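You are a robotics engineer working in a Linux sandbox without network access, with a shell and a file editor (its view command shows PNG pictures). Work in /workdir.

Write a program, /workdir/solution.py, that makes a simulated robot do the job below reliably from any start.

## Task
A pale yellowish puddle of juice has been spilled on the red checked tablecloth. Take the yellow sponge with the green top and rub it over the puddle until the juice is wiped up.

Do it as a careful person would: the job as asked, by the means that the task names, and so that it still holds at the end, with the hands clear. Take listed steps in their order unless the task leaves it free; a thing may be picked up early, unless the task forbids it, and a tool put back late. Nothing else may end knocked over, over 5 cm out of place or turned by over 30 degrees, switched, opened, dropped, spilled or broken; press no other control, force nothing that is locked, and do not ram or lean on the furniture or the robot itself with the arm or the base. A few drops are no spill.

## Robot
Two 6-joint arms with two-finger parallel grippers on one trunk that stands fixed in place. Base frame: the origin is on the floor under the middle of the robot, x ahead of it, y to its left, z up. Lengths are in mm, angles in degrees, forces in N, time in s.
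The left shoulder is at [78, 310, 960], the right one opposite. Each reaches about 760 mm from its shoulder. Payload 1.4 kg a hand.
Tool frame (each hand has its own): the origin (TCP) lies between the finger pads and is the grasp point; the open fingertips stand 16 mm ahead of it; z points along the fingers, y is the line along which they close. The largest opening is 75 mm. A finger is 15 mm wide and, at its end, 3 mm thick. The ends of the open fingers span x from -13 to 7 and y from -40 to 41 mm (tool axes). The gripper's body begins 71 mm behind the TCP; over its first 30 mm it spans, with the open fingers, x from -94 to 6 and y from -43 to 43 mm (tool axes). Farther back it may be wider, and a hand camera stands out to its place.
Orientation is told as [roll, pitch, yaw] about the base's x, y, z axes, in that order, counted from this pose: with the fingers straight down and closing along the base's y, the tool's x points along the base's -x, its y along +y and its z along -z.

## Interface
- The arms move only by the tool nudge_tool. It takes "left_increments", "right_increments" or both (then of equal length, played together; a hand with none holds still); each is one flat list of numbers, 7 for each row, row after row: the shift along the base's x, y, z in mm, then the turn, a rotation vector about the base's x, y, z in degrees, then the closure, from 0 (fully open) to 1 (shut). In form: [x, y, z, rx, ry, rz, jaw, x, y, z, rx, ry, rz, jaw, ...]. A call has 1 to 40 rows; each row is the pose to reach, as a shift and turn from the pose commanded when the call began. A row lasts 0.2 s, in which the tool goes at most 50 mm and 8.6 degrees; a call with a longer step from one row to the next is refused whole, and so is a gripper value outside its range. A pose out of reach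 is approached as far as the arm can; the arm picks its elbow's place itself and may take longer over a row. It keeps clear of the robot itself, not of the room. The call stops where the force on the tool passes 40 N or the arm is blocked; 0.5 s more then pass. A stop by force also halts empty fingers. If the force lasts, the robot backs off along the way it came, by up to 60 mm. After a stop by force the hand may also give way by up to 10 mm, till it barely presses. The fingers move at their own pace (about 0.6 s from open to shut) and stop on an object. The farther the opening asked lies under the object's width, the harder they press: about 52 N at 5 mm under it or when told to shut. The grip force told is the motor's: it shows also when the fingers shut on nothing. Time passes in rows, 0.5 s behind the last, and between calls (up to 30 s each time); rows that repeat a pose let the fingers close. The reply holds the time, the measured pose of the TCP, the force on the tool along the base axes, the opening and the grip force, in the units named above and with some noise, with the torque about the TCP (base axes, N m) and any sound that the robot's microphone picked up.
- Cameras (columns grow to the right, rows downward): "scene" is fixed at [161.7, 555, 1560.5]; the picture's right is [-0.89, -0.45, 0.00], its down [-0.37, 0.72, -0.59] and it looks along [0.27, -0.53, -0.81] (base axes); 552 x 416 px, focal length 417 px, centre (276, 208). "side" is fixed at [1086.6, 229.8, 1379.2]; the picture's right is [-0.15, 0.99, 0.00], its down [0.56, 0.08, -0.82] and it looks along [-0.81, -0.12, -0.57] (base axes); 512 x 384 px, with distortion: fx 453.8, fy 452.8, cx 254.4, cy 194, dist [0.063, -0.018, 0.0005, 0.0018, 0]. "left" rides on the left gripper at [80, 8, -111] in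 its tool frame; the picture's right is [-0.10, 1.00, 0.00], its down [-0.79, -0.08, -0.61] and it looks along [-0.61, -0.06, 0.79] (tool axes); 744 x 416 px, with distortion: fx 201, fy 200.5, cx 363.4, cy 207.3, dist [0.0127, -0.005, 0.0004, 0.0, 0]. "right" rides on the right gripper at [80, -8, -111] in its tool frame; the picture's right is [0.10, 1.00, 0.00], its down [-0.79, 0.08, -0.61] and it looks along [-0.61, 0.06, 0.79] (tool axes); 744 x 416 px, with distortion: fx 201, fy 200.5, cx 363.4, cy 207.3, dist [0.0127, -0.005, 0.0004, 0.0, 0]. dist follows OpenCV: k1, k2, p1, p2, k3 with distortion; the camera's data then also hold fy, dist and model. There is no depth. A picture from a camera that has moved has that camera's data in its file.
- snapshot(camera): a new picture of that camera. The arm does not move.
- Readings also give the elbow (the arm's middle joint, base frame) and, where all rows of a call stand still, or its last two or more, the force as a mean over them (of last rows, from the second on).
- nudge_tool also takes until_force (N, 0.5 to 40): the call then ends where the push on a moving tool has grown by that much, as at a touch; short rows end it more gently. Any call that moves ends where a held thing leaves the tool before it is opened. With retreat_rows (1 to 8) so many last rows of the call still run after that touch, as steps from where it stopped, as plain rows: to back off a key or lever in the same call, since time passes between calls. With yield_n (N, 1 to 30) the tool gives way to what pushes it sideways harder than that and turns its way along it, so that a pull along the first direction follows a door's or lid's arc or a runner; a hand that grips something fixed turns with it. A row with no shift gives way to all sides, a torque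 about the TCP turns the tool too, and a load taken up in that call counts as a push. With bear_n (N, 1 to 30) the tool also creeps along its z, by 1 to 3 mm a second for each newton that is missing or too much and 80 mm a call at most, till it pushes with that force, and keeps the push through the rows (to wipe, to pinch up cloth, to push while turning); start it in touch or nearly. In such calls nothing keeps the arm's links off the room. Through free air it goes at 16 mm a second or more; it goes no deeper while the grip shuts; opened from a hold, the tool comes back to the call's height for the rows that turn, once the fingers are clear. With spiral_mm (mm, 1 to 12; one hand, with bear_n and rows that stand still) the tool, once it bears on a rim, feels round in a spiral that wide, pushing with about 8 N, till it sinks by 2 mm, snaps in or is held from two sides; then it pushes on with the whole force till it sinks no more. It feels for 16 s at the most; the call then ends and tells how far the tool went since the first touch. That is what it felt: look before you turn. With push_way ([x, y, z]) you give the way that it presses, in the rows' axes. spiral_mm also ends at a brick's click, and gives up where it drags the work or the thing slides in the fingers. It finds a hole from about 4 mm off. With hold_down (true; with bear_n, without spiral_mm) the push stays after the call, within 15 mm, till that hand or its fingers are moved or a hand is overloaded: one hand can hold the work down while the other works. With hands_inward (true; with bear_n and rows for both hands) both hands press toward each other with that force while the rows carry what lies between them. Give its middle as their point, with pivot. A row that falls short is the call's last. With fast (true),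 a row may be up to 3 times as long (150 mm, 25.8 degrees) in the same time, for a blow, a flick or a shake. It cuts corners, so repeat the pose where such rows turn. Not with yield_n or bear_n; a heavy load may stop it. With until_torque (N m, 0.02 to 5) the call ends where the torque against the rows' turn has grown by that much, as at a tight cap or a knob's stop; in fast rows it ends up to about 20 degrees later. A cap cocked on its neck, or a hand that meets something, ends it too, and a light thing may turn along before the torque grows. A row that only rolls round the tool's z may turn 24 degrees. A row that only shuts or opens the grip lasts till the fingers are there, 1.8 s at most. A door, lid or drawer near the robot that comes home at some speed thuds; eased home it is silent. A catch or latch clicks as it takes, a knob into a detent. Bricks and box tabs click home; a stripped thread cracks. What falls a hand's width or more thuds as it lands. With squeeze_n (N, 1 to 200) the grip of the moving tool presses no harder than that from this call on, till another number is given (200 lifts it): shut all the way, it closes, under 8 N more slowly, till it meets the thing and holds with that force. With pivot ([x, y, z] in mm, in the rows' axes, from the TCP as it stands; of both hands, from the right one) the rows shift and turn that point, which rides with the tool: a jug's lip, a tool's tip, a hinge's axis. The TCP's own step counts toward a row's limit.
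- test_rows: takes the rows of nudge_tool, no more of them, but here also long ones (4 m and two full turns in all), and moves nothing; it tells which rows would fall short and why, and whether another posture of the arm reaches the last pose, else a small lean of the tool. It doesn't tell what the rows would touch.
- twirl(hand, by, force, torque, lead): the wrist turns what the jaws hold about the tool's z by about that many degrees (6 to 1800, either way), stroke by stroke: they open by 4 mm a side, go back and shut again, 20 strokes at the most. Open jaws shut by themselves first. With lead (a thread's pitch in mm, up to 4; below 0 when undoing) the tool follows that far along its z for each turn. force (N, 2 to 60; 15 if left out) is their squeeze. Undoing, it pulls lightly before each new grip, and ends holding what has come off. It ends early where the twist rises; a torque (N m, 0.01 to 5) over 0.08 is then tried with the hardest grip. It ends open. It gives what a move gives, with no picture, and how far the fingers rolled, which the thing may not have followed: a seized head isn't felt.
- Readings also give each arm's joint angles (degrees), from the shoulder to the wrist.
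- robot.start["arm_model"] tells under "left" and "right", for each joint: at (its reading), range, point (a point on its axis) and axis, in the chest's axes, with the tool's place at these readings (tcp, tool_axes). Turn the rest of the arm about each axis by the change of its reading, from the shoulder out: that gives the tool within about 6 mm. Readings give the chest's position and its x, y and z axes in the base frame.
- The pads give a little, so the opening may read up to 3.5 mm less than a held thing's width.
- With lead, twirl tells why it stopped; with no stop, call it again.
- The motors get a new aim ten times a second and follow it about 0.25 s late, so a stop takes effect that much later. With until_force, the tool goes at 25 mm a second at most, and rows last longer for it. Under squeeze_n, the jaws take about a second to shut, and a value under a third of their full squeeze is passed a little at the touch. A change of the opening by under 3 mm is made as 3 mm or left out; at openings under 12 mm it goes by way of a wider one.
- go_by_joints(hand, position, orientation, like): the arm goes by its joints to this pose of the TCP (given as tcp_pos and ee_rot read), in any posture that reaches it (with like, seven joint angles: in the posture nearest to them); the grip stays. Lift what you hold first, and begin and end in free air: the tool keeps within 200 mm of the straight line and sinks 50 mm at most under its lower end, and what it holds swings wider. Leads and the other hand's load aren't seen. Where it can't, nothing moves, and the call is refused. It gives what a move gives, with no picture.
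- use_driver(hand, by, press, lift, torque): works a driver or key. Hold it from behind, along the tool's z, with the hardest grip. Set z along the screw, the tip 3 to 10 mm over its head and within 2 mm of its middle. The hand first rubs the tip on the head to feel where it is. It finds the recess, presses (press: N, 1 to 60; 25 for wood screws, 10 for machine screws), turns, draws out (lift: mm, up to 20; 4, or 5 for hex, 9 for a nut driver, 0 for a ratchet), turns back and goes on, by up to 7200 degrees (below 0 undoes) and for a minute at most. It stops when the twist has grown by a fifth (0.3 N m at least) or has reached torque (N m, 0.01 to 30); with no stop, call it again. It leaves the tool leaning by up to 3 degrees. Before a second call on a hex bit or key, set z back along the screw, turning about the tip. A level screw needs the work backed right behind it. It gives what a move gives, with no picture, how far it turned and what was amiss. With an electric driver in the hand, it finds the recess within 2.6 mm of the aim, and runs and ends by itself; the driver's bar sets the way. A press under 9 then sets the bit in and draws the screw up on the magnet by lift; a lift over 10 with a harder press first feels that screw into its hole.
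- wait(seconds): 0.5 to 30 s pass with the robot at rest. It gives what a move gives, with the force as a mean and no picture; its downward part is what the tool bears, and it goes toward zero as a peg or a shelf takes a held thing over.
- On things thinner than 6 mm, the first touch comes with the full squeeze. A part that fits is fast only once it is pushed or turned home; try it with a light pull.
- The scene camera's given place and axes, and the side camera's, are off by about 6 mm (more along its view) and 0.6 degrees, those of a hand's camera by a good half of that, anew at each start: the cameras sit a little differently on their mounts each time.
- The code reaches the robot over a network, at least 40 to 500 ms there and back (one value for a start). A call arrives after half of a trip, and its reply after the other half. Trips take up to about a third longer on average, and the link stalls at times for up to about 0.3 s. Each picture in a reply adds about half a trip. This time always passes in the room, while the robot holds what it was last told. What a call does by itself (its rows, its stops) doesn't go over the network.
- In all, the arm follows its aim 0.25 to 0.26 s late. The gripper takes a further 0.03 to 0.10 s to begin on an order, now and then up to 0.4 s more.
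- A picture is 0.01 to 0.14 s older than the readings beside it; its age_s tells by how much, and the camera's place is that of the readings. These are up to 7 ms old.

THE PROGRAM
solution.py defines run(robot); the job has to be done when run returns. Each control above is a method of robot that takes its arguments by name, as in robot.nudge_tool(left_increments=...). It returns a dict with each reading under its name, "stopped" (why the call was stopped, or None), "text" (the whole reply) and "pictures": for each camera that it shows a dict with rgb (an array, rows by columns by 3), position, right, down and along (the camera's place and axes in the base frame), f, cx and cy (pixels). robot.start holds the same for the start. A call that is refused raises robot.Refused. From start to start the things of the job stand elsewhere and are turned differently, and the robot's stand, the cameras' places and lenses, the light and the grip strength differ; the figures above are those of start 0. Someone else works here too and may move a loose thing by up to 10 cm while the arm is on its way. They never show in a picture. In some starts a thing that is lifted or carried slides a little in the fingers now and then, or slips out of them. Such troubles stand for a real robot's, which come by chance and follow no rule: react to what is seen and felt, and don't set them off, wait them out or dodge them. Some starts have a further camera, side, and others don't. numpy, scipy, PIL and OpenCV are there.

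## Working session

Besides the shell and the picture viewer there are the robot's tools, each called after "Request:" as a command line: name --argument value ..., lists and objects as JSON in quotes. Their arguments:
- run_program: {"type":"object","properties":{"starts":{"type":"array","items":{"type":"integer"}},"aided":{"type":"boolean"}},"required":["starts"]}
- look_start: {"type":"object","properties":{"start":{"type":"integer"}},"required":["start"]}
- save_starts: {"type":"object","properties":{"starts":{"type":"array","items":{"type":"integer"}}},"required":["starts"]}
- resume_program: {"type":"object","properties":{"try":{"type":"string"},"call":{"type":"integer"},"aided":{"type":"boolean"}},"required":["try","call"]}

Start 0 reads:
clock: 0.0
left_tcp_pos: [351.8, 484.7, 948.1]
left_ee_rot: [0.7, -0.2, 0.1]
left_wrist_force: [0.2, 0.5, 0.1]
left_moment: [-0.02, -0.02, 0.0]
left_grip_width: 75.0
left_grip_force: 0.1
left_joint angles: [-28.6, 24.4, 0.0, 82.0, 73.0, 90.5, -28.5]
left_elbow: [173.0, 361.8, 1200.0]
right_tcp_pos: [361.6, -229.0, 948.4]
right_ee_rot: [0.3, 0.2, -0.1]
right_wrist_force: [0.2, 0.2, -0.3]
right_moment: [0.01, 0.01, -0.04]
right_grip_width: 75.0
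right_grip_force: 0.0
right_joint angles: [11.4, 18.1, 0.0, 90.8, 71.2, 89.6, 11.5]
right_elbow: [159.9, -280.1, 1211.2]
chest position: [-0.1, -0.0, 959.8]
chest axes: [[1.0, -0.0002, 0.0], [0.0002, 1.0, 0.0], [0.0, 0.0, 1.0]]
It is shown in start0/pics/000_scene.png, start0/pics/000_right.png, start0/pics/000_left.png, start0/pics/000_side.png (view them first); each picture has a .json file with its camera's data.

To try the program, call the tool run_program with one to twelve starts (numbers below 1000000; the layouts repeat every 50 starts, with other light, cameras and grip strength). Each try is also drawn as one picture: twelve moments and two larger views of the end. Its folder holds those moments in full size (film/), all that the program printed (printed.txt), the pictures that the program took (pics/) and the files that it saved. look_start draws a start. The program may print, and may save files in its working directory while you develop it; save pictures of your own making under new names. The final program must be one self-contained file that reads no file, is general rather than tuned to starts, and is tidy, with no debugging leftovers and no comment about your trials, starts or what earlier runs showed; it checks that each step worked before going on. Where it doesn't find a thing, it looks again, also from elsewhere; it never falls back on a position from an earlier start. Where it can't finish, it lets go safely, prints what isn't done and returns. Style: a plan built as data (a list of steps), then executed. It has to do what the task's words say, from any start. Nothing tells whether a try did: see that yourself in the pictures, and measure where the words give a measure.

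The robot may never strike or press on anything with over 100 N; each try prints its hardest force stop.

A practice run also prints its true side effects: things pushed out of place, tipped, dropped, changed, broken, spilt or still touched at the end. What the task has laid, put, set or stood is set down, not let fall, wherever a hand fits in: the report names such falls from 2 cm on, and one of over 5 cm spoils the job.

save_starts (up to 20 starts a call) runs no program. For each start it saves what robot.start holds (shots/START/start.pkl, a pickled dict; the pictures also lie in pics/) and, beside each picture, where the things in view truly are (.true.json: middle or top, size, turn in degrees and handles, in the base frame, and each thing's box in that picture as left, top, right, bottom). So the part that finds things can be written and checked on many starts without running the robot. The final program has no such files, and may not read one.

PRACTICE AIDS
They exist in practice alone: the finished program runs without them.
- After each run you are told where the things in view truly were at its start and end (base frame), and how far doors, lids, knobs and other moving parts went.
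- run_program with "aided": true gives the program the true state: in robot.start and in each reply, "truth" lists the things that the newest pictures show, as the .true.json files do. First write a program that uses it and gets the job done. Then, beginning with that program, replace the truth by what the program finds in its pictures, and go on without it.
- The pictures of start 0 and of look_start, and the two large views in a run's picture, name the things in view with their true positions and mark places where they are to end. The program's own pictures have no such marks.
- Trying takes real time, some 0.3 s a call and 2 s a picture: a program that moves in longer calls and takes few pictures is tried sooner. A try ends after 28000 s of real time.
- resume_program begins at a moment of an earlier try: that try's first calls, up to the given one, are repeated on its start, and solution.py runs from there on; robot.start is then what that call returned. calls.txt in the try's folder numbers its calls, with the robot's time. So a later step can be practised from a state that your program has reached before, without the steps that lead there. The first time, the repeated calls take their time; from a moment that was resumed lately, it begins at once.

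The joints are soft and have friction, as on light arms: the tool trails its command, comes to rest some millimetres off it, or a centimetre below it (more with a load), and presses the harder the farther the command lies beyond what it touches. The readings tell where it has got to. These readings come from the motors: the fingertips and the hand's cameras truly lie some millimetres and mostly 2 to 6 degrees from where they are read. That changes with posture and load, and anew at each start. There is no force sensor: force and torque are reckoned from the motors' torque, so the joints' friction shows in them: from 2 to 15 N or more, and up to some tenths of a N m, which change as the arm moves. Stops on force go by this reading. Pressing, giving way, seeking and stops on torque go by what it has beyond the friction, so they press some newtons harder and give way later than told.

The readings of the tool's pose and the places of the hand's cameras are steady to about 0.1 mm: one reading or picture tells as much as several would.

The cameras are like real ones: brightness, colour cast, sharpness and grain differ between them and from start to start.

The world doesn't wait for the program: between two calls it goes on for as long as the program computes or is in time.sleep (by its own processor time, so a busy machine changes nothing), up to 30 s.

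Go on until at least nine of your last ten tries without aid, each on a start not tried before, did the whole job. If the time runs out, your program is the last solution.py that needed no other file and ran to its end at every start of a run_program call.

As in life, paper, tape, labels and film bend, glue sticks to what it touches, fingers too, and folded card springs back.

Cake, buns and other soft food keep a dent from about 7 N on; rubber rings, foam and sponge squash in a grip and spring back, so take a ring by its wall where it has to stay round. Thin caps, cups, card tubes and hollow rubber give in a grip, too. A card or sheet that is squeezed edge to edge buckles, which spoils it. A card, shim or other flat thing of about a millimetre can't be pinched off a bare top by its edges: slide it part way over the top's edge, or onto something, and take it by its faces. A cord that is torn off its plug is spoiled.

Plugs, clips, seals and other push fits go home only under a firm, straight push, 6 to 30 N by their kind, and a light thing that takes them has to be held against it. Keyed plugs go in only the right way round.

```bash
cd /workdir; ls -laR . | head -50; cat start0/pics/*.json; nproc; python3 -V
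```

```text
.:
total 16
drwxr-xr-x  4 agent agent 4096 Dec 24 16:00 .
drwxr-xr-x 22 root  root  4096 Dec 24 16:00 ..
drwxr-xr-x  2 agent agent 4096 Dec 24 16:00 pics
drwxr-xr-x  3 agent agent 4096 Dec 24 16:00 start0

./pics:
total 8
drwxr-xr-x 2 agent agent 4096 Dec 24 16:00 .
drwxr-xr-x 4 agent agent 4096 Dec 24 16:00 ..

./start0:
total 12
drwxr-xr-x 3 agent agent 4096 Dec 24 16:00 .
drwxr-xr-x 4 agent agent 4096 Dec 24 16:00 ..
drwxr-xr-x 2 agent agent 4096 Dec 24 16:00 pics

./start0/pics:
total 1700
drwxr-xr-x 2 agent agent   4096 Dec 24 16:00 .
drwxr-xr-x 3 agent agent   4096 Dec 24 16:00 ..
-rw-r--r-- 1 agent agent    269 Jan  1  1970 000_left.json
-rw-r--r-- 1 agent agent 464772 Jan  1  1970 000_left.png
-rw-r--r-- 1 agent agent    271 Jan  1  1970 000_right.json
-rw-r--r-- 1 agent agent 511430 Jan  1  1970 000_right.png
-rw-r--r-- 1 agent agent    196 Jan  1  1970 000_scene.json
-rw-r--r-- 1 agent agent 454068 Jan  1  1970 000_scene.png
-rw-r--r-- 1 agent agent    271 Jan  1  1970 000_side.json
-rw-r--r-- 1 agent agent 279527 Jan  1  1970 000_side.png
{"position": [271.5, 492.0, 1059.1], "right": [0.0953, 0.9954, 0.0128], "down": [0.7843, -0.0831, 0.6148], "along": [0.613, -0.0486, -0.7887], "f": 201.0, "cx": 363.4, "cy": 207.3, "fy": 200.5, "dist": [0.0127, -0.005, 0.0004, 0.0, 0], "model": "radial", "age_s": 0.03}{"position": [281.5, -238.0, 1059.5], "right": [-0.0959, 0.9954, 0.0061], "down": [0.7882, 0.0722, 0.6111], "along": [0.6079, 0.0634, -0.7915], "f": 201.0, "cx": 363.4, "cy": 207.3, "fy": 200.5, "dist": [0.0127, -0.005, 0.0004, 0.0, 0], "model": "radial", "age_s": 0.054}{"position": [161.7, 555.0, 1560.5], "right": [-0.8921, -0.4518, 0.0], "down": [-0.3652, 0.7211, -0.5888], "along": [0.266, -0.5252, -0.8083], "f": 416.8, "cx": 276.0, "cy": 208.0, "age_s":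 0.027}{"position": [1086.6, 229.8, 1379.2], "right": [-0.148, 0.989, 0.0], "down": [0.5623, 0.0842, -0.8226], "along": [-0.8136, -0.1218, -0.5686], "f": 453.8, "cx": 254.4, "cy": 194.0, "fy": 452.8, "dist": [0.063, -0.018, 0.0005, 0.0018, 0], "model": "radial", "age_s": 0.035}2
Python 3.13.15
```

View /workdir/start0/pics/000_scene.png

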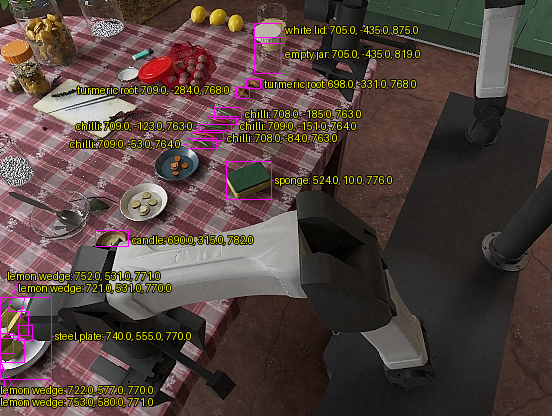

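View /workdir/start0/pics/000_right.png

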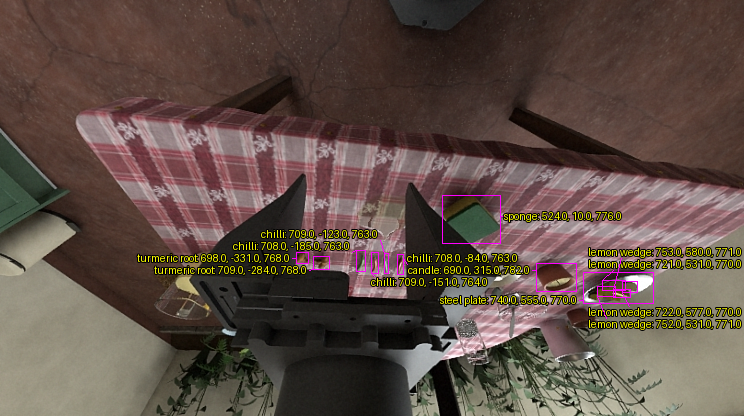

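View /workdir/start0/pics/000_left.png

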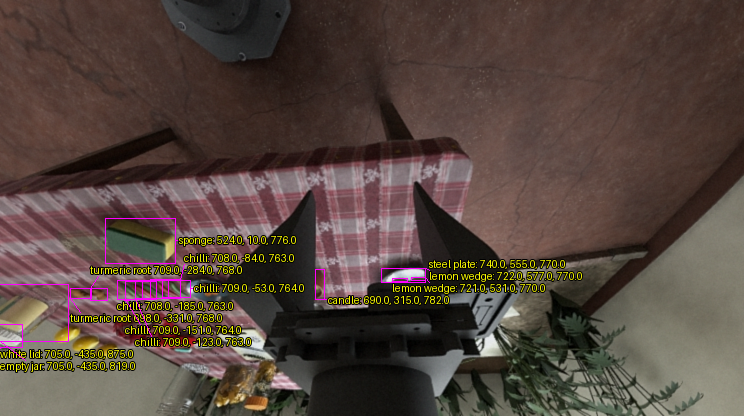

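View /workdir/start0/pics/000_side.png

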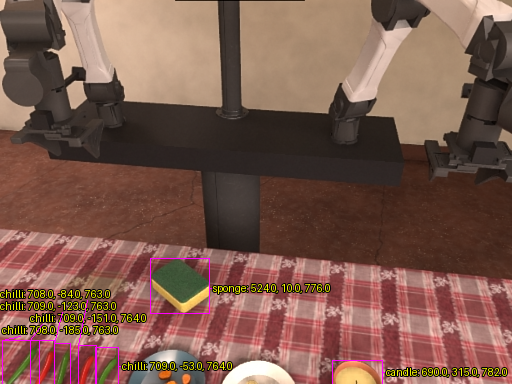

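Request:
save_starts --starts '[0,1,2,3,4,5,6,7,8,9,10,11,12,13,14,15,16,17,18,19]'

```text
shots/0: start.pkl, pics/000_scene.true.json, pics/000_right.true.json, pics/000_left.true.json, pics/000_side.true.json
shots/1: start.pkl, pics/000_scene.true.json, pics/000_right.true.json, pics/000_left.true.json, pics/000_side.true.json
shots/2: start.pkl, pics/000_scene.true.json, pics/000_right.true.json, pics/000_left.true.json, pics/000_side.true.json
shots/3: start.pkl, pics/000_scene.true.json, pics/000_right.true.json, pics/000_left.true.json, pics/000_side.true.json
shots/4: start.pkl, pics/000_scene.true.json, pics/000_right.true.json, pics/000_left.true.json, pics/000_side.true.json
shots/5: start.pkl, pics/000_scene.true.json, pics/000_right.true.json, pics/000_left.true.json, pics/000_side.true.json
shots/6: start.pkl, pics/000_scene.true.json, pics/000_right.true.json, pics/000_left.true.json, pics/000_side.true.json
shots/7: start.pkl, pics/000_scene.true.json, pics/000_right.true.json, pics/000_left.true.json, pics/000_side.true.json
shots/8: start.pkl, pics/000_scene.true.json, pics/000_right.true.json, pics/000_left.true.json, pics/000_side.true.json
shots/9: start.pkl, pics/000_scene.true.json, pics/000_right.true.json, pics/000_left.true.json, pics/000_side.true.json
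shots/10: start.pkl, pics/000_scene.true.json, pics/000_right.true.json, pics/000_left.true.json, pics/000_side.true.json
shots/11: start.pkl, pics/000_scene.true.json, pics/000_right.true.json, pics/000_left.true.json, pics/000_side.true.json
shots/12: start.pkl, pics/000_scene.true.json, pics/000_right.true.json, pics/000_left.true.json, pics/000_side.true.json
shots/13: start.pkl, pics/000_scene.true.json, pics/000_right.true.json, pics/000_left.true.json, pics/000_side.true.json
shots/14: start.pkl, pics/000_scene.true.json, pics/000_right.true.json, pics/000_left.true.json, pics/000_side.true.json
shots/15: start.pkl, pics/000_scene.true.json, pics/000_right.true.json, pics/000_left.true.json, pics/000_side.true.json
shots/16: start.pkl, pics/000_scene.true.json, pics/000_right.true.json, pics/000_left.true.json, pics/000_side.true.json
shots/17: start.pkl, pics/000_scene.true.json, pics/000_right.true.json, pics/000_left.true.json, pics/000_side.true.json
shots/18: start.pkl, pics/000_scene.true.json, pics/000_right.true.json, pics/000_left.true.json, pics/000_side.true.json
shots/19: start.pkl, pics/000_scene.true.json, pics/000_right.true.json, pics/000_left.true.json, pics/000_side.true.json
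```

```bash
cd /workdir; ls -R shots/0; cat shots/0/pics/000_scene.true.json; echo; cat shots/0/pics/000_right.true.json; python3 -c "
import pickle
s=pickle.load(open('shots/0/start.pkl','rb'))
for k,v in s.items():
    if k=='pictures':
        for c,p in v.items(): print(c,{a:(b if a!='rgb' else b.shape) for a,b in p.items()})
    else: print(k,':',v)
"
```

```text
shots/0:
pics
start.pkl

shots/0/pics:
000_left.json
000_left.png
000_left.true.json
000_right.json
000_right.png
000_right.true.json
000_scene.json
000_scene.png
000_scene.true.json
000_side.json
000_side.png
000_side.true.json
{"time_s": 0.0, "things": [{"name": "sponge", "centre": [524.0, 10.0, 776.0], "corners": [[574.0, 29.0, 763.0], [526.0, 64.0, 763.0], [474.0, -9.0, 777.0], [522.0, -44.0, 763.0]], "top_z": 792.0, "box": [226, 161, 271, 199]}, {"name": "chilli", "centre": [708.0, -185.0, 763.0], "size": [18.0, 94.0, 10.0], "yaw": -89.0, "tilt": 29, "foot_top_z": [754.0, 773.0], "box": [214, 107, 241, 118]}, {"name": "turmeric root", "centre": [709.0, -284.0, 768.0], "size": [36.0, 52.0, 17.0], "yaw": -90.0, "tilt": 1, "foot_top_z": [759.0, 777.0], "box": [236, 87, 249, 98]}, {"name": "turmeric root", "centre": [698.0, -331.0, 768.0], "size": [34.0, 46.0, 16.0], "yaw": -90.0, "tilt": 7, "foot_top_z": [757.0, 779.0], "box": [246, 79, 260, 88]}, {"name": "chilli", "centre": [709.0, -151.0, 764.0], "size": [20.0, 94.0, 10.0], "yaw": -90.0, "tilt": 15, "foot_top_z": [753.0, 774.0], "box": [207, 116, 236, 124]}, {"name": "chilli", "centre": [709.0, -123.0, 763.0], "size": [24.0, 94.0, 10.0], "yaw": -95.0, "tilt": 45, "foot_top_z": [744.0, 782.0], "box": [199, 124, 231, 130]}, {"name": "white lid", "centre": [705.0, -435.0, 875.0], "size": [81.0, 80.0, 13.0], "yaw": -90.0, "tilt": 0, "foot_top_z": [868.0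, 881.0], "box": [254, 23, 281, 43]}, {"name": "lemon wedge", "centre": [721.0, 531.0, 770.0], "size": [42.0, 24.0, 24.0], "yaw": -85.0, "tilt": 55, "foot_top_z": [751.0, 790.0], "box": [18, 325, 32, 340]}, {"name": "candle", "centre": [690.0, 315.0, 782.0], "size": [68.0, 66.0, 44.0], "yaw": -90.0, "tilt": 0, "foot_top_z": [760.0, 804.0], "box": [95, 230, 128, 246]}, {"name": "chilli", "centre": [708.0, -84.0, 763.0], "size": [20.0, 94.0, 10.0], "yaw": -93.0, "tilt": 41, "foot_top_z": [749.0, 778.0], "box": [191, 132, 223, 140]}, {"name": "lemon wedge", "centre": [722.0, 577.0, 770.0], "size": [42.0, 24.0, 24.0], "yaw": -98.0, "tilt": 56, "foot_top_z": [752.0, 789.0], "box": [0, 338, 24, 362]}, {"name": "empty jar", "centre": [705.0, -435.0, 819.0], "size": [80.0, 80.0, 118.0], "yaw": -90.0, "tilt": 0, "foot_top_z": [760.0, 878.0], "box": [254, 37, 281, 73]}, {"name": "chilli", "centre": [709.0, -53.0, 764.0], "size": [16.0, 94.0, 10.0], "yaw": -90.0, "tilt": 14, "foot_top_z": [755.0, 774.0], "box": [187, 138, 216, 148]}, {"name": "steel plate", "centre": [740.0, 555.0, 770.0], "size": [160.0, 156.0, 20.0], "yaw": -90.0, "tilt": 0, "foot_top_z": [760.0, 780.0], "box": [0, 297, 51, 379]}, {"name": "lemon wedge", "centre": [752.0, 531.0, 771.0], "size": [42.0, 24.0, 24.0], "yaw": -88.0, "tilt": 37, "foot_top_z": [750.0, 792.0], "box": [7, 311, 28, 335]}, {"name": "lemon wedge", "centre": [753.0, 580.0, 771.0], "size": [42.0, 24.0, 24.0], "yaw": -91.0, "tilt": 39, "foot_top_z": [749.0, 793.0], "box": [0, 333, 13, 353]}]}
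{"time_s": 0.0, "things": [{"name": "sponge", "centre": [524.0, 10.0, 776.0], "corners": [[574.0, 29.0, 763.0], [526.0, 64.0, 763.0], [474.0, -9.0, 777.0], [522.0, -44.0, 763.0]], "top_z": 792.0, "box": [442, 195, 500, 243]}, {"name": "chilli", "centre": [708.0, -185.0, 763.0], "size": [18.0, 94.0, 10.0], "yaw": -89.0, "tilt": 29, "foot_top_z": [754.0, 773.0], "box": [356, 250, 365, 271]}, {"name": "turmeric root", "centre": [709.0, -284.0, 768.0], "size": [36.0, 52.0, 17.0], "yaw": -90.0, "tilt": 1, "foot_top_z": [759.0, 777.0], "box": [313, 256, 329, 269]}, {"name": "turmeric root", "centre": [698.0, -331.0, 768.0], "size": [34.0, 46.0, 16.0], "yaw": -90.0, "tilt": 7, "foot_top_z": [757.0, 779.0], "box": [296, 252, 308, 263]}, {"name": "chilli", "centre": [709.0, -151.0, 764.0], "size": [20.0, 94.0, 10.0], "yaw": -90.0, "tilt": 15, "foot_top_z": [753.0, 774.0], "box": [371, 252, 378, 273]}, {"name": "chilli", "centre": [709.0, -123.0, 763.0], "size": [24.0, 94.0, 10.0], "yaw": -95.0, "tilt": 45, "foot_top_z": [744.0, 782.0], "box": [384, 253, 388, 273]}, {"name": "white lid", "centre": [705.0, -435.0, 875.0], "size": [81.0, 80.0, 13.0], "yaw": -90.0, "tilt": 0, "foot_top_z": [868.0, 881.0]}, {"name": "lemon wedge", "centre": [721.0, 531.0, 770.0], "size": [42.0, 24.0, 24.0], "yaw": -85.0, "tilt": 55, "foot_top_z": [751.0, 790.0], "box": [602, 280, 625, 290]}, {"name": "candle", "centre": [690.0, 315.0, 782.0], "size": [68.0, 66.0, 44.0], "yaw": -90.0, "tilt": 0, "foot_top_z": [760.0, 804.0], "box": [536, 263, 576, 291]}, {"name": "chilli", "centre": [708.0, -84.0, 763.0], "size": [20.0, 94.0, 10.0], "yaw": -93.0, "tilt": 41, "foot_top_z": [749.0, 778.0], "box": [397, 254, 403, 274]}, {"name": "lemon wedge", "centre": [722.0, 577.0, 770.0], "size": [42.0, 24.0, 24.0], "yaw":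 -98.0, "tilt": 56, "foot_top_z": [752.0, 789.0], "box": [622, 281, 637, 292]}, {"name": "empty jar", "centre": [705.0, -435.0, 819.0], "size": [80.0, 80.0, 118.0], "yaw": -90.0, "tilt": 0, "foot_top_z": [760.0, 878.0]}, {"name": "chilli", "centre": [709.0, -53.0, 764.0], "size": [16.0, 94.0, 10.0], "yaw": -90.0, "tilt": 14, "foot_top_z": [755.0, 774.0]}, {"name": "steel plate", "centre": [740.0, 555.0, 770.0], "size": [160.0, 156.0, 20.0], "yaw": -90.0, "tilt": 0, "foot_top_z": [760.0, 780.0], "box": [583, 272, 653, 303]}, {"name": "lemon wedge", "centre": [752.0, 531.0, 771.0], "size": [42.0, 24.0, 24.0], "yaw": -88.0, "tilt": 37, "foot_top_z": [750.0, 792.0], "box": [597, 286, 615, 296]}, {"name": "lemon wedge", "centre": [753.0, 580.0, 771.0], "size": [42.0, 24.0, 24.0], "yaw": -91.0, "tilt": 39, "foot_top_z": [749.0, 793.0], "box": [613, 289, 630, 297]}]}stopped : None
text : clock: 0.0
left_tcp_pos: [351.8, 484.7, 948.1]
left_ee_rot: [0.7, -0.2, 0.1]
left_wrist_force: [0.2, 0.5, 0.1]
left_moment: [-0.02, -0.02, 0.0]
left_grip_width: 75.0
left_grip_force: 0.1
left_joint angles: [-28.6, 24.4, 0.0, 82.0, 73.0, 90.5, -28.5]
left_elbow: [173.0, 361.8, 1200.0]
right_tcp_pos: [361.6, -229.0, 948.4]
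right_ee_rot: [0.3, 0.2, -0.1]
right_wrist_force: [0.2, 0.2, -0.3]
right_moment: [0.01, 0.01, -0.04]
right_grip_width: 75.0
right_grip_force: 0.0
right_joint angles: [11.4, 18.1, 0.0, 90.8, 71.2, 89.6, 11.5]
right_elbow: [159.9, -280.1, 1211.2]
chest position: [-0.1, -0.0, 959.8]
chest axes: [[1.0, -0.0002, 0.0], [0.0002, 1.0, 0.0], [0.0, 0.0, 1.0]]
clock : 0.0
left_tcp_pos : [351.8, 484.7, 948.1]
left_ee_rot : [0.7, -0.2, 0.1]
left_wrist_force : [0.2, 0.5, 0.1]
left_moment : [-0.02, -0.02, 0.0]
left_grip_width : 75.0
left_grip_force : 0.1
left_joint angles : [-28.6, 24.4, 0.0, 82.0, 73.0, 90.5, -28.5]
left_elbow : [173.0, 361.8, 1200.0]
right_tcp_pos : [361.6, -229.0, 948.4]
right_ee_rot : [0.3, 0.2, -0.1]
right_wrist_force : [0.2, 0.2, -0.3]
right_moment : [0.01, 0.01, -0.04]
right_grip_width : 75.0
right_grip_force : 0.0
right_joint angles : [11.4, 18.1, 0.0, 90.8, 71.2, 89.6, 11.5]
right_elbow : [159.9, -280.1, 1211.2]
chest position : [-0.1, -0.0, 959.8]
chest axes : [[1.0, -0.0002, 0.0], [0.0002, 1.0, 0.0], [0.0, 0.0, 1.0]]
scene {'position': array([ 161.7,  555. , 1560.5]), 'right': array([-0.8921, -0.4518,  0.    ]), 'down': array([-0.3652,  0.7211, -0.5888]), 'along': array([ 0.266 , -0.5252, -0.8083]), 'f': 416.8, 'cx': 276.0, 'cy': 208.0, 'age_s': 0.027, 'rgb': (416, 552, 3)}
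right {'position': array([ 281.5, -238. , 1059.5]), 'right': array([-0.0959,  0.9954,  0.0061]), 'down': array([0.7882, 0.0722, 0.6111]), 'along': array([ 0.6079,  0.0634, -0.7915]), 'f': 201.0, 'cx': 363.4, 'cy': 207.3, 'fy': 200.5, 'dist': array([ 0.0127, -0.005 ,  0.0004,  0.    ,  0.    ]), 'model': 'radial', 'age_s': 0.054, 'rgb': (416, 744, 3)}
left {'position': array([ 271.5,  492. , 1059.1]), 'right': array([0.0953, 0.9954, 0.0128]), 'down': array([ 0.7843, -0.0831,  0.6148]), 'along': array([ 0.613 , -0.0486, -0.7887]), 'f': 201.0, 'cx': 363.4, 'cy': 207.3, 'fy': 200.5, 'dist': array([ 0.0127, -0.005 ,  0.0004,  0.    ,  0.    ]), 'model': 'radial', 'age_s': 0.03, 'rgb': (416, 744, 3)}
side {'position': array([1086.6,  229.8, 1379.2]), 'right': array([-0.148,  0.989,  0.   ]), 'down': array([ 0.5623,  0.0842, -0.8226]), 'along': array([-0.8136, -0.1218, -0.5686]), 'f': 453.8, 'cx': 254.4, 'cy': 194.0, 'fy': 452.8, 'dist': array([ 0.063 , -0.018 ,  0.0005,  0.0018,  0.    ]), 'model': 'radial', 'age_s': 0.035, 'rgb': (384, 512, 3)}
arm_model : {'left': {'at': [-28.61, 24.42, 0.0, 82.05, 73.03, 90.53, -28.47], 'range': [[-148.0, 173.0], [-88.0, 118.0], [0.0, 0.0], [2.0, 175.0], [-88.0, 88.0], [2.0, 178.0], [-118.0, 118.0]], 'point': [[60.0, 300.0, -40.9], [77.6, 309.6, 0.0], [77.6, 309.6, 0.0], [173.4, 361.8, 240.4], [394.6, 482.5, 228.5], [429.8, 501.7, 154.8], [395.2, 483.2, 119.2]], 'axis': [[0.0, 0.0, -1.0], [-0.4789, 0.8779, 0.0], [0.0, 0.0, 0.0], [-0.4789, 0.8779, 0.0], [-0.4789, 0.8779, 0.0], [0.8778, 0.4789, 0.0087], [-0.0032, -0.0123, 0.9999]], 'slides': [False, False, False, False, False, False, False], 'tcp': [351.7, 484.8, -11.9], 'tool_axes': [[-1.0, -0.0025, -0.0032], [-0.0026, 0.9999, 0.0123], [0.0032, 0.0123, -0.9999]]}, 'right': {'at': [11.43, 18.07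, 0.0, 90.78, 71.24, 89.65, 11.48], 'range': [[-148.0, 173.0], [-88.0, 118.0], [0.0, 0.0], [2.0, 175.0], [-88.0, 88.0], [2.0, 178.0], [-118.0, 118.0]], 'point': [[60.0, -300.0, -40.9], [79.6, -296.0, 0.0], [79.6, -296.0, 0.0], [159.9, -279.8, 251.0], [406.1, -230.0, 228.6], [444.7, -222.2, 154.5], [405.9, -229.9, 119.3]], 'axis': [[0.0, 0.0, 1.0], [-0.1981, 0.9802, 0.0], [0.0, 0.0, 0.0], [-0.1981, 0.9802, 0.0], [-0.1981, 0.9802, 0.0], [-0.9802, -0.1981, 0.0016], [-0.0028, 0.0057, -1.0]], 'slides': [False, False, False, False, False, False, False], 'tcp': [361.6, -229.1, -11.6], 'tool_axes': [[-1.0, 0.0009, 0.0028], [0.0009, 1.0, 0.0057], [-0.0028, 0.0057, -1.0]]}}
```

Request:
save_starts --starts '[20,21,22,23,24,25,26,27,28,29]'

```text
shots/20: start.pkl, pics/000_scene.true.json, pics/000_right.true.json, pics/000_left.true.json, pics/000_side.true.json
shots/21: start.pkl, pics/000_scene.true.json, pics/000_right.true.json, pics/000_left.true.json, pics/000_side.true.json
shots/22: start.pkl, pics/000_scene.true.json, pics/000_right.true.json, pics/000_left.true.json, pics/000_side.true.json
shots/23: start.pkl, pics/000_scene.true.json, pics/000_right.true.json, pics/000_left.true.json, pics/000_side.true.json
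shots/24: start.pkl, pics/000_scene.true.json, pics/000_right.true.json, pics/000_left.true.json, pics/000_side.true.json
shots/25: start.pkl, pics/000_scene.true.json, pics/000_right.true.json, pics/000_left.true.json, pics/000_side.true.json
shots/26: start.pkl, pics/000_scene.true.json, pics/000_right.true.json, pics/000_left.true.json, pics/000_side.true.json
shots/27: start.pkl, pics/000_scene.true.json, pics/000_right.true.json, pics/000_left.true.json, pics/000_side.true.json
shots/28: start.pkl, pics/000_scene.true.json, pics/000_right.true.json, pics/000_left.true.json, pics/000_side.true.json
shots/29: start.pkl, pics/000_scene.true.json, pics/000_right.true.json, pics/000_left.true.json, pics/000_side.true.json
```

```bash
cd /workdir; cat > montage.py <<'E'
import pickle,sys,numpy as np,cv2,json
cam=sys.argv[1]; a=list(map(int,sys.argv[2:]))
ims=[]
for i in a:
    s=pickle.load(open(f'shots/{i}/start.pkl','rb'))
    if cam not in s['pictures']: continue
    im=s['pictures'][cam]['rgb'][:,:,::-1].copy()
    cv2.putText(im,str(i),(5,20),0,0.7,(0,255,255),2); ims.append(cv2.resize(im,(552,416)) if cam!='left' and cam!='right' else im)
n=3 if cam in('scene','side') else 2
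while len(ims)%n: ims.append(ims[0]*0)
cv2.imwrite('m.png',np.vstack([np.hstack(ims[k:k+n]) for k in range(0,len(ims),n)]))
E
python3 montage.py scene 0 1 2 3 4 5 6 7 8
python3 - <<'E'
import pickle,json,glob
for i in range(20):
    s=pickle.load(open(f'shots/{i}/start.pkl','rb'))
    sp=None;names=set()
    for f in glob.glob(f'shots/{i}/pics/*.true.json'):
        for t in json.load(open(f))['things']:
            names.add(t['name'])
            if t['name']=='sponge': sp=t
    print(i,list(s['pictures']),s['left_tcp_pos'],s['right_tcp_pos'],s['chest position'],sp and (sp['centre'],sp['top_z'],sp['corners']), s['pictures']['scene']['position'], s['pictures']['scene']['f'])
    print('   ',names)
E
```

```text
0 ['scene', 'right', 'left', 'side'] [351.8, 484.7, 948.1] [361.6, -229.0, 948.4] [-0.1, -0.0, 959.8] ([524.0, 10.0, 776.0], 792.0, [[574.0, 29.0, 763.0], [526.0, 64.0, 763.0], [474.0, -9.0, 777.0], [522.0, -44.0, 763.0]]) [ 161.7  555.  1560.5] 416.8
    {'turmeric root', 'chilli', 'white lid', 'empty jar', 'sponge', 'steel plate', 'lemon wedge', 'candle'}
1 ['scene', 'right', 'left', 'side'] [373.4, 206.6, 948.5] [324.8, -72.2, 948.6] [-0.1, 0.0, 960.0] ([409.0, 221.0, 776.0], 792.0, [[461.0, 207.0, 777.0], [402.0, 275.0, 763.0], [357.0, 235.0, 777.0], [416.0, 168.0, 789.0]]) [ 613.1  542.4 1356.5] 571.5
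    {'turmeric slice', 'chilli', 'sponge', 'blue saucer', 'white saucer', 'ginger slice', 'candle'}
2 ['scene', 'right', 'left', 'side'] [358.7, 166.1, 949.0] [265.7, -71.5, 1012.7] [-0.0, 0.2, 959.8] ([435.0, 190.0, 776.0], 792.0, [[485.0, 171.0, 777.0], [472.0, 229.0, 763.0], [385.0, 209.0, 763.0], [398.0, 150.0, 763.0]]) [ 911.9  -22.3 1340.5] 571.5
    {'turmeric slice', 'chilli', 'sponge', 'blue saucer', 'white saucer', 'ginger slice', 'candle'}
3 ['scene', 'right', 'left', 'side'] [255.5, 471.3, 977.4] [300.5, -145.3, 993.0] [0.1, -0.2, 960.1] ([448.0, 139.0, 776.0], 792.0, [[498.0, 119.0, 789.0], [486.0, 177.0, 763.0], [398.0, 159.0, 763.0], [410.0, 100.0, 763.0]]) [ 562.  -517.8 1799.7] 571.5
    {'turmeric root', 'chilli', 'white lid', 'sponge', 'candle'}
4 ['scene', 'right', 'left', 'side'] [337.6, 206.1, 948.5] [298.5, -146.8, 1022.4] [-0.1, -0.0, 960.1] ([565.0, 98.0, 776.0], 792.0, [[617.0, 84.0, 763.0], [598.0, 140.0, 763.0], [513.0, 112.0, 777.0], [532.0, 55.0, 763.0]]) [ 978.3  300.3 1301. ] 571.5
    {'turmeric slice', 'chilli', 'sponge', 'blue saucer', 'white saucer', 'ginger slice', 'candle'}
5 ['scene', 'right', 'left', 'side'] [318.7, 104.8, 983.7] [356.7, -167.2, 948.8] [-0.1, -0.1, 960.1] ([619.0, 44.0, 776.0], 792.0, [[668.0, 66.0, 763.0], [580.0, 81.0, 763.0], [570.0, 22.0, 777.0], [658.0, 7.0, 789.0]]) [ 981.1  -76.2 1393.7] 571.5
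    {'chilli', 'turmeric root', 'sponge'}
6 ['scene', 'right', 'left', 'side'] [316.9, 108.2, 976.4] [306.7, -124.1, 996.5] [-0.1, 0.0, 960.1] ([453.0, 57.0, 776.0], 792.0, [[501.0, 81.0, 763.0], [449.0, 111.0, 763.0], [405.0, 33.0, 777.0], [457.0, 3.0, 763.0]]) [1248.9    4.5 1437. ] 571.5
    {'turmeric slice', 'blue saucer', 'chilli', 'sponge'}
7 ['scene', 'right', 'left', 'side'] [319.0, 101.5, 948.5] [278.1, -184.6, 1026.0] [0.0, -0.1, 959.8] ([642.0, 13.0, 776.0], 792.0, [[689.0, -13.0, 763.0], [684.0, 46.0, 777.0], [595.0, 39.0, 789.0], [600.0, -21.0, 777.0]]) [1033.7  127.9 1351. ] 538.3
    {'sponge'}
8 ['scene', 'right', 'left', 'side'] [308.9, 123.7, 949.0] [334.2, -208.5, 985.2] [0.1, -0.1, 960.0] ([502.0, 71.0, 776.0], 792.0, [[546.0, 40.0, 789.0], [547.0, 100.0, 763.0], [458.0, 102.0, 763.0], [457.0, 42.0, 777.0]]) [ 974.1 -167.8 1758.3] 571.5
    {'turmeric slice', 'turmeric root', 'chilli', 'white lid', 'sponge', 'blue saucer', 'white saucer', 'ginger slice'}
9 ['scene', 'right', 'left', 'side'] [306.3, 547.6, 950.9] [363.8, -151.3, 948.8] [-0.1, 0.1, 960.1] ([544.0, 246.0, 776.0], 792.0, [[584.0, 209.0, 777.0], [563.0, 297.0, 763.0], [504.0, 282.0, 777.0], [526.0, 195.0, 789.0]]) [ 427.6  756.4 1550.2] 571.5
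    {'turmeric slice', 'turmeric root', 'chilli', 'white lid', 'sponge', 'lemon wedge', 'blue saucer'}
10 ['scene', 'right', 'left', 'side'] [311.0, 242.0, 1021.5] [258.7, -78.5, 1015.3] [-0.2, -0.0, 960.0] ([529.0, 271.0, 776.0], 792.0, [[579.0, 290.0, 777.0], [531.0, 325.0, 763.0], [479.0, 252.0, 763.0], [528.0, 217.0, 763.0]]) [ 947.5 -213.8 1346.4] 571.5
    {'sponge'}
11 ['scene', 'right', 'left', 'side'] [311.1, 118.6, 999.9] [302.6, -137.2, 996.6] [-0.0, 0.1, 960.0] ([531.0, 77.0, 776.0], 792.0, [[582.0, 61.0, 763.0], [526.0, 131.0, 763.0], [480.0, 93.0, 763.0], [536.0, 23.0, 789.0]]) [1067.   -12.8 1709.3] 571.5
    {'turmeric slice', 'turmeric root', 'chilli', 'white lid', 'sponge', 'blue saucer', 'ginger slice'}
12 ['scene', 'right', 'left', 'side'] [300.7, 251.7, 1000.8] [271.4, -35.2, 948.6] [-0.2, -0.0, 959.9] ([547.0, 277.0, 776.0], 792.0, [[591.0, 246.0, 763.0], [593.0, 306.0, 777.0], [503.0, 308.0, 789.0], [501.0, 248.0, 777.0]]) [ 962.9  -94.9 1369.1] 571.5
    {'sponge'}
13 ['scene', 'right', 'left', 'side'] [347.5, 187.8, 948.8] [307.7, -127.6, 972.5] [0.2, -0.0, 959.9] ([483.0, 146.0, 776.0], 792.0, [[537.0, 152.0, 763.0], [457.0, 193.0, 763.0], [429.0, 140.0, 763.0], [509.0, 99.0, 789.0]]) [1191.6 -134.4 1557.1] 571.5
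    {'turmeric slice', 'chilli', 'sponge', 'blue saucer', 'white saucer', 'ginger slice', 'candle'}
14 ['scene', 'right', 'left', 'side'] [308.1, 127.0, 999.6] [311.0, -117.9, 948.6] [0.0, -0.3, 960.0] ([565.0, 71.0, 776.0], 792.0, [[614.0, 48.0, 763.0], [568.0, 125.0, 777.0], [516.0, 94.0, 763.0], [562.0, 17.0, 763.0]]) [ 208.1  454.  1335.2] 571.5
    {'sponge'}
15 ['scene', 'right', 'left', 'side'] [269.1, 453.4, 1016.9] [359.6, -160.9, 948.7] [0.0, -0.2, 960.1] ([447.0, 61.0, 776.0], 792.0, [[493.0, 33.0, 789.0], [490.0, 93.0, 763.0], [401.0, 89.0, 763.0], [404.0, 29.0, 763.0]]) [1016.9  124.6 1310.1] 556.3
    {'turmeric slice', 'turmeric root', 'chilli', 'white lid', 'empty jar', 'sponge', 'blue saucer'}
16 ['scene', 'right', 'left', 'side'] [314.9, 110.9, 950.2] [347.9, -185.1, 948.4] [-0.1, -0.1, 960.1] ([471.0, 23.0, 776.0], 792.0, [[521.0, 42.0, 763.0], [434.0, 62.0, 763.0], [421.0, 4.0, 777.0], [508.0, -16.0, 789.0]]) [ 862.4  -71.8 1410.9] 571.5
    {'turmeric slice', 'turmeric root', 'chilli', 'white lid', 'sponge', 'white saucer', 'ginger slice'}
17 ['scene', 'right', 'left', 'side'] [306.1, 549.3, 950.6] [316.6, -102.9, 949.0] [0.0, -0.0, 960.2] ([532.0, 196.0, 776.0], 792.0, [[573.0, 231.0, 789.0], [516.0, 247.0, 777.0], [491.0, 161.0, 763.0], [548.0, 145.0, 777.0]]) [1419.7  -52.2 1497.3] 571.5
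    {'turmeric slice', 'turmeric root', 'chilli', 'sponge', 'steel plate', 'lemon wedge', 'blue saucer', 'candle'}
18 ['scene', 'right', 'left', 'side'] [233.1, 493.4, 983.6] [268.0, -55.7, 992.9] [-0.3, 0.1, 960.0] ([501.0, 273.0, 776.0], 792.0, [[551.0, 294.0, 763.0], [500.0, 327.0, 763.0], [452.0, 252.0, 789.0], [502.0, 219.0, 763.0]]) [ 853.6 -101.1 1550.2] 571.5
    {'sponge'}
19 ['scene', 'right', 'left', 'side'] [334.9, 513.4, 950.2] [288.7, -167.6, 1008.4] [0.0, 0.0, 960.1] ([457.0, 66.0, 776.0], 792.0, [[503.0, 93.0, 763.0], [450.0, 119.0, 763.0], [410.0, 39.0, 777.0], [464.0, 13.0, 763.0]]) [1022.6  -27.2 1332.2] 528.4
    {'turmeric root', 'chilli', 'white lid', 'sponge', 'steel plate', 'lemon wedge', 'candle'}
```

View /workdir/m.png

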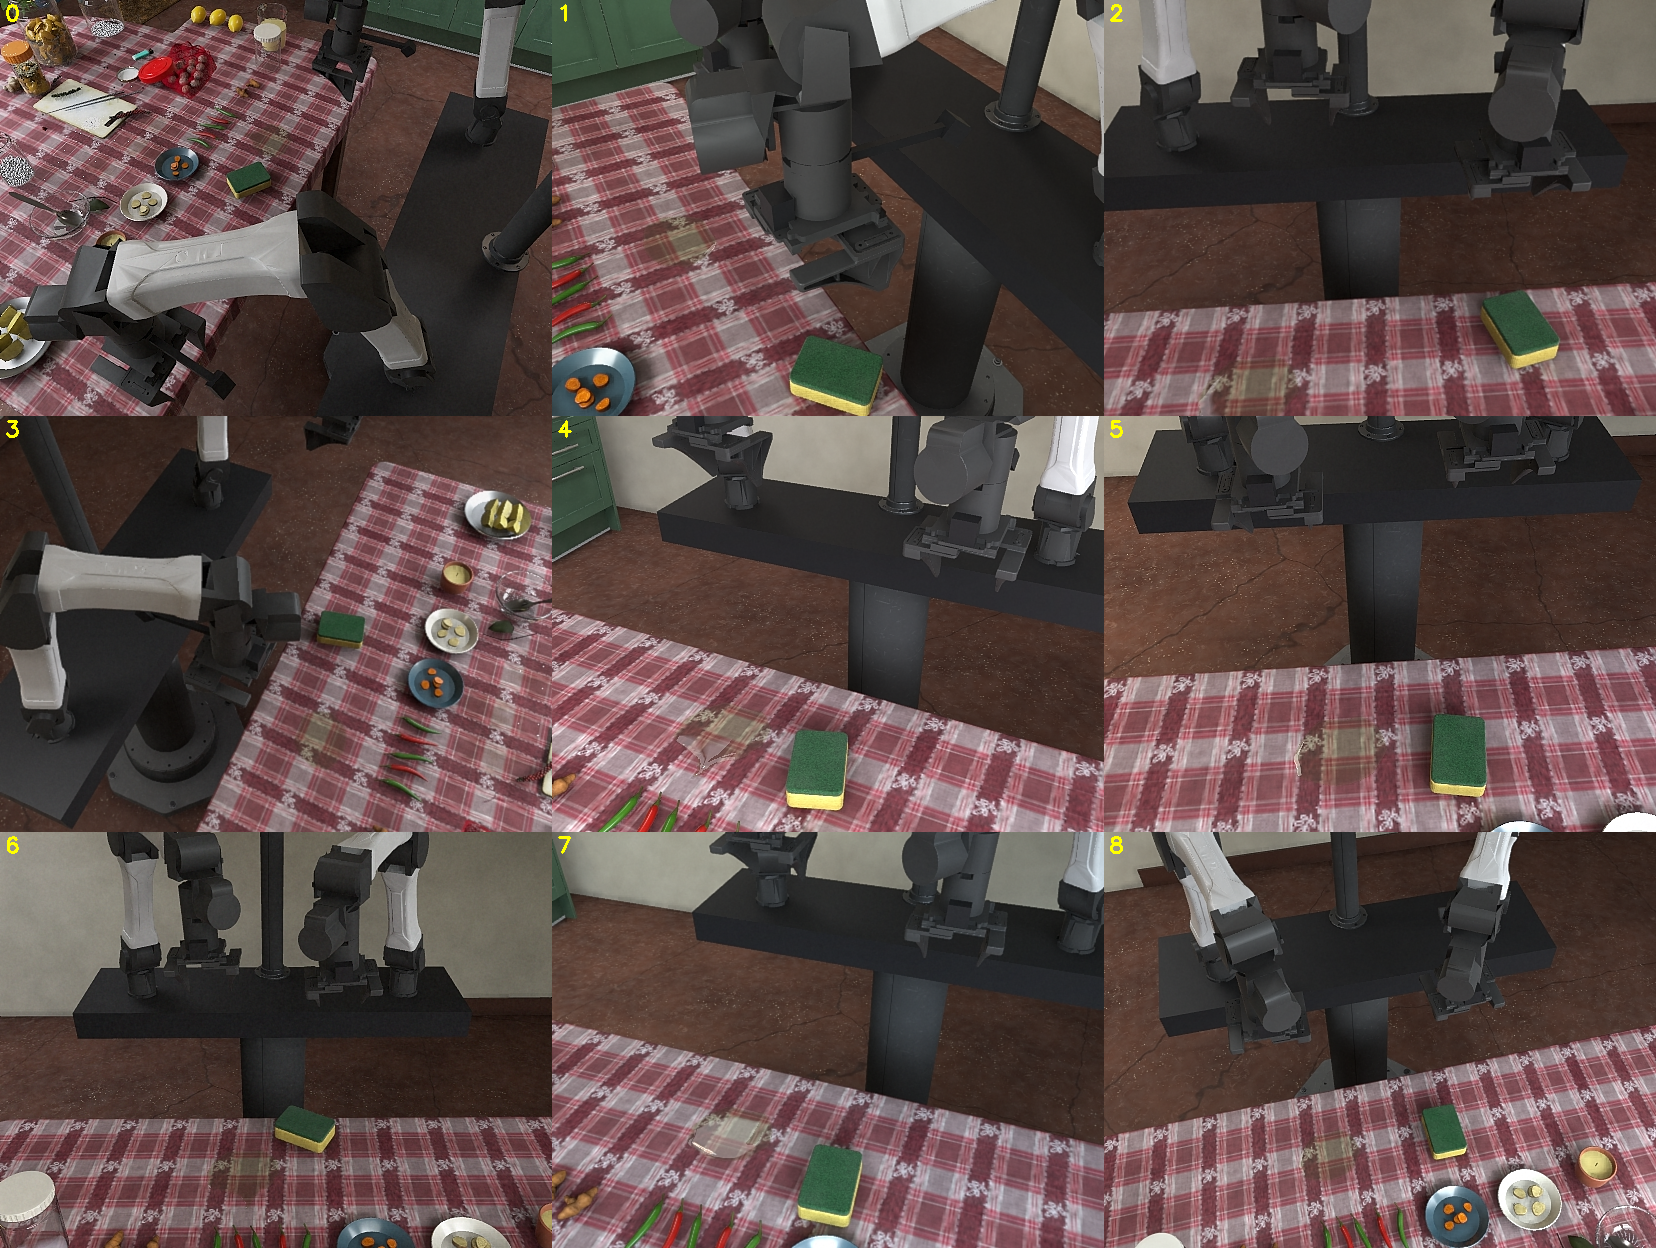

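```bash
cd /workdir; cat > common.py <<'E'
import pickle,json,glob,numpy as np,cv2
def load(i): return pickle.load(open(f'shots/{i}/start.pkl','rb'))
def truth(i):
    out={}
    for f in glob.glob(f'shots/{i}/pics/*.true.json'):
        for t in json.load(open(f))['things']: out[(t['name'],tuple(t['centre']))]=t
    return list(out.values())
def project(p,X):
    X=np.asarray(X,float)-np.asarray(p['position'])
    z=X@np.asarray(p['along']); zz=np.maximum(z,1e-3)
    x=X@np.asarray(p['right'])/zz; y=X@np.asarray(p['down'])/zz
    r2=x*x+y*y
    if p.get('dist') is not None:
        k1,k2,p1,p2,k3=p['dist']
        k=1+k1*r2+k2*r2**2+k3*r2**3
        x,y=x*k+2*p1*x*y+p2*(r2+2*x*x),y*k+p1*(r2+2*y*y)+2*p2*x*y
    u=x*p['f']+p['cx']; v=y*p.get('fy',p['f'])+p['cy']
    bad=(z<10)|(r2>5)
    return np.where(bad,-1e3,u),np.where(bad,-1e3,v)
def rect(p,z=760,x0=300,x1=800,y0=-400,y1=450,s=2):
    xs=np.arange(x1,x0,-s);ys=np.arange(y1,y0,-s)
    X,Y=np.meshgrid(xs,ys,indexing='ij')
    u,v=project(p,np.stack([X,Y,X*0+z],-1))
    return cv2.remap(p['rgb'],u.astype('f4'),v.astype('f4'),cv2.INTER_LINEAR)
E
cat > r1.py <<'E'
from common import *
import sys
rows=[]
for i in map(int,sys.argv[1:]):
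    s=load(i); a=[];b=[]
    for c in ['scene','side','left','right']:
        im=rect(s['pictures'][c]) 
        f=im.astype('f4')+3
        y=np.log(f[...,1]/f[...,2])
        a.append(im[:,:,::-1]); b.append(cv2.applyColorMap(np.clip(128+y*400,0,255).astype('u1'),cv2.COLORMAP_JET))
    rows+= [np.hstack(a),np.hstack(b)]
cv2.imwrite('m.png',np.vstack(rows))
E
python3 r1.py 0 4 7
```

```text
(no output)
```

View /workdir/m.png

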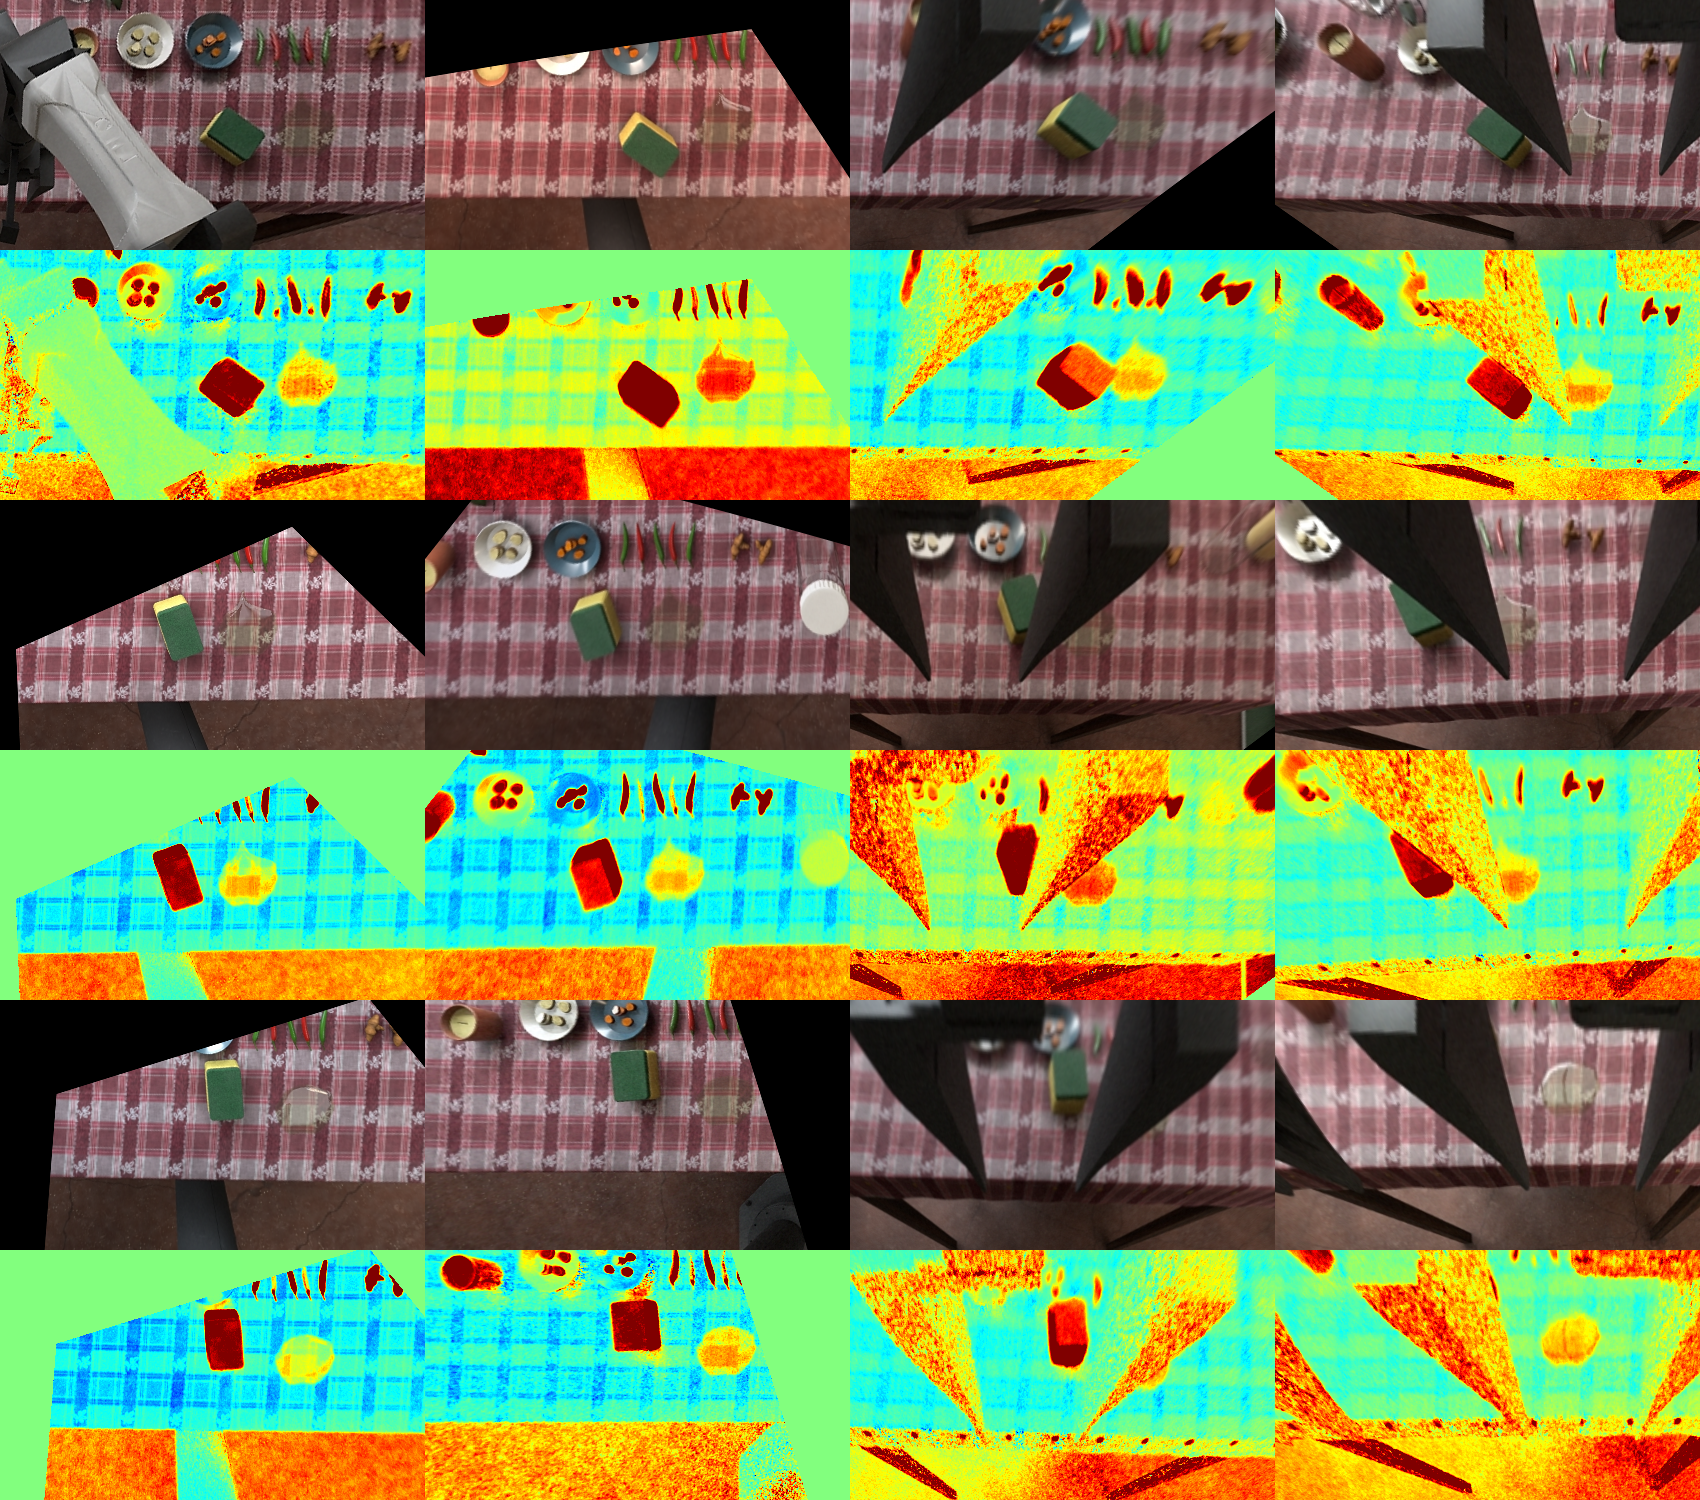

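```bash
cd /workdir; cat > r2.py <<'E'
from common import *
import sys
T=[]
for i in map(int,sys.argv[1:]):
    s=load(i); a=[]
    for c in ['scene','side']:
        if c not in s['pictures']: a.append(a[-1]*0); continue
        im=rect(s['pictures'][c],s=3,x1=850) 
        f=im.astype('f4')+3
        y=np.log(f[...,1]/f[...,2])-0*np.log(f[...,0]/f[...,1])
        m=np.median(y[im.sum(2)>0])
        o=cv2.applyColorMap(np.clip(100+(y-m)*400,0,255).astype('u1'),cv2.COLORMAP_JET)
        cv2.putText(o,str(i),(5,20),0,0.7,(0,0,0),2)
        a.append(o)
    T.append(np.hstack(a))
while len(T)%3:T.append(T[0]*0)
cv2.imwrite('m.png',np.vstack([np.hstack(T[k:k+3]) for k in range(0,len(T),3)]))
E
python3 r2.py $(seq 0 29)
```

```text
(no output)
```

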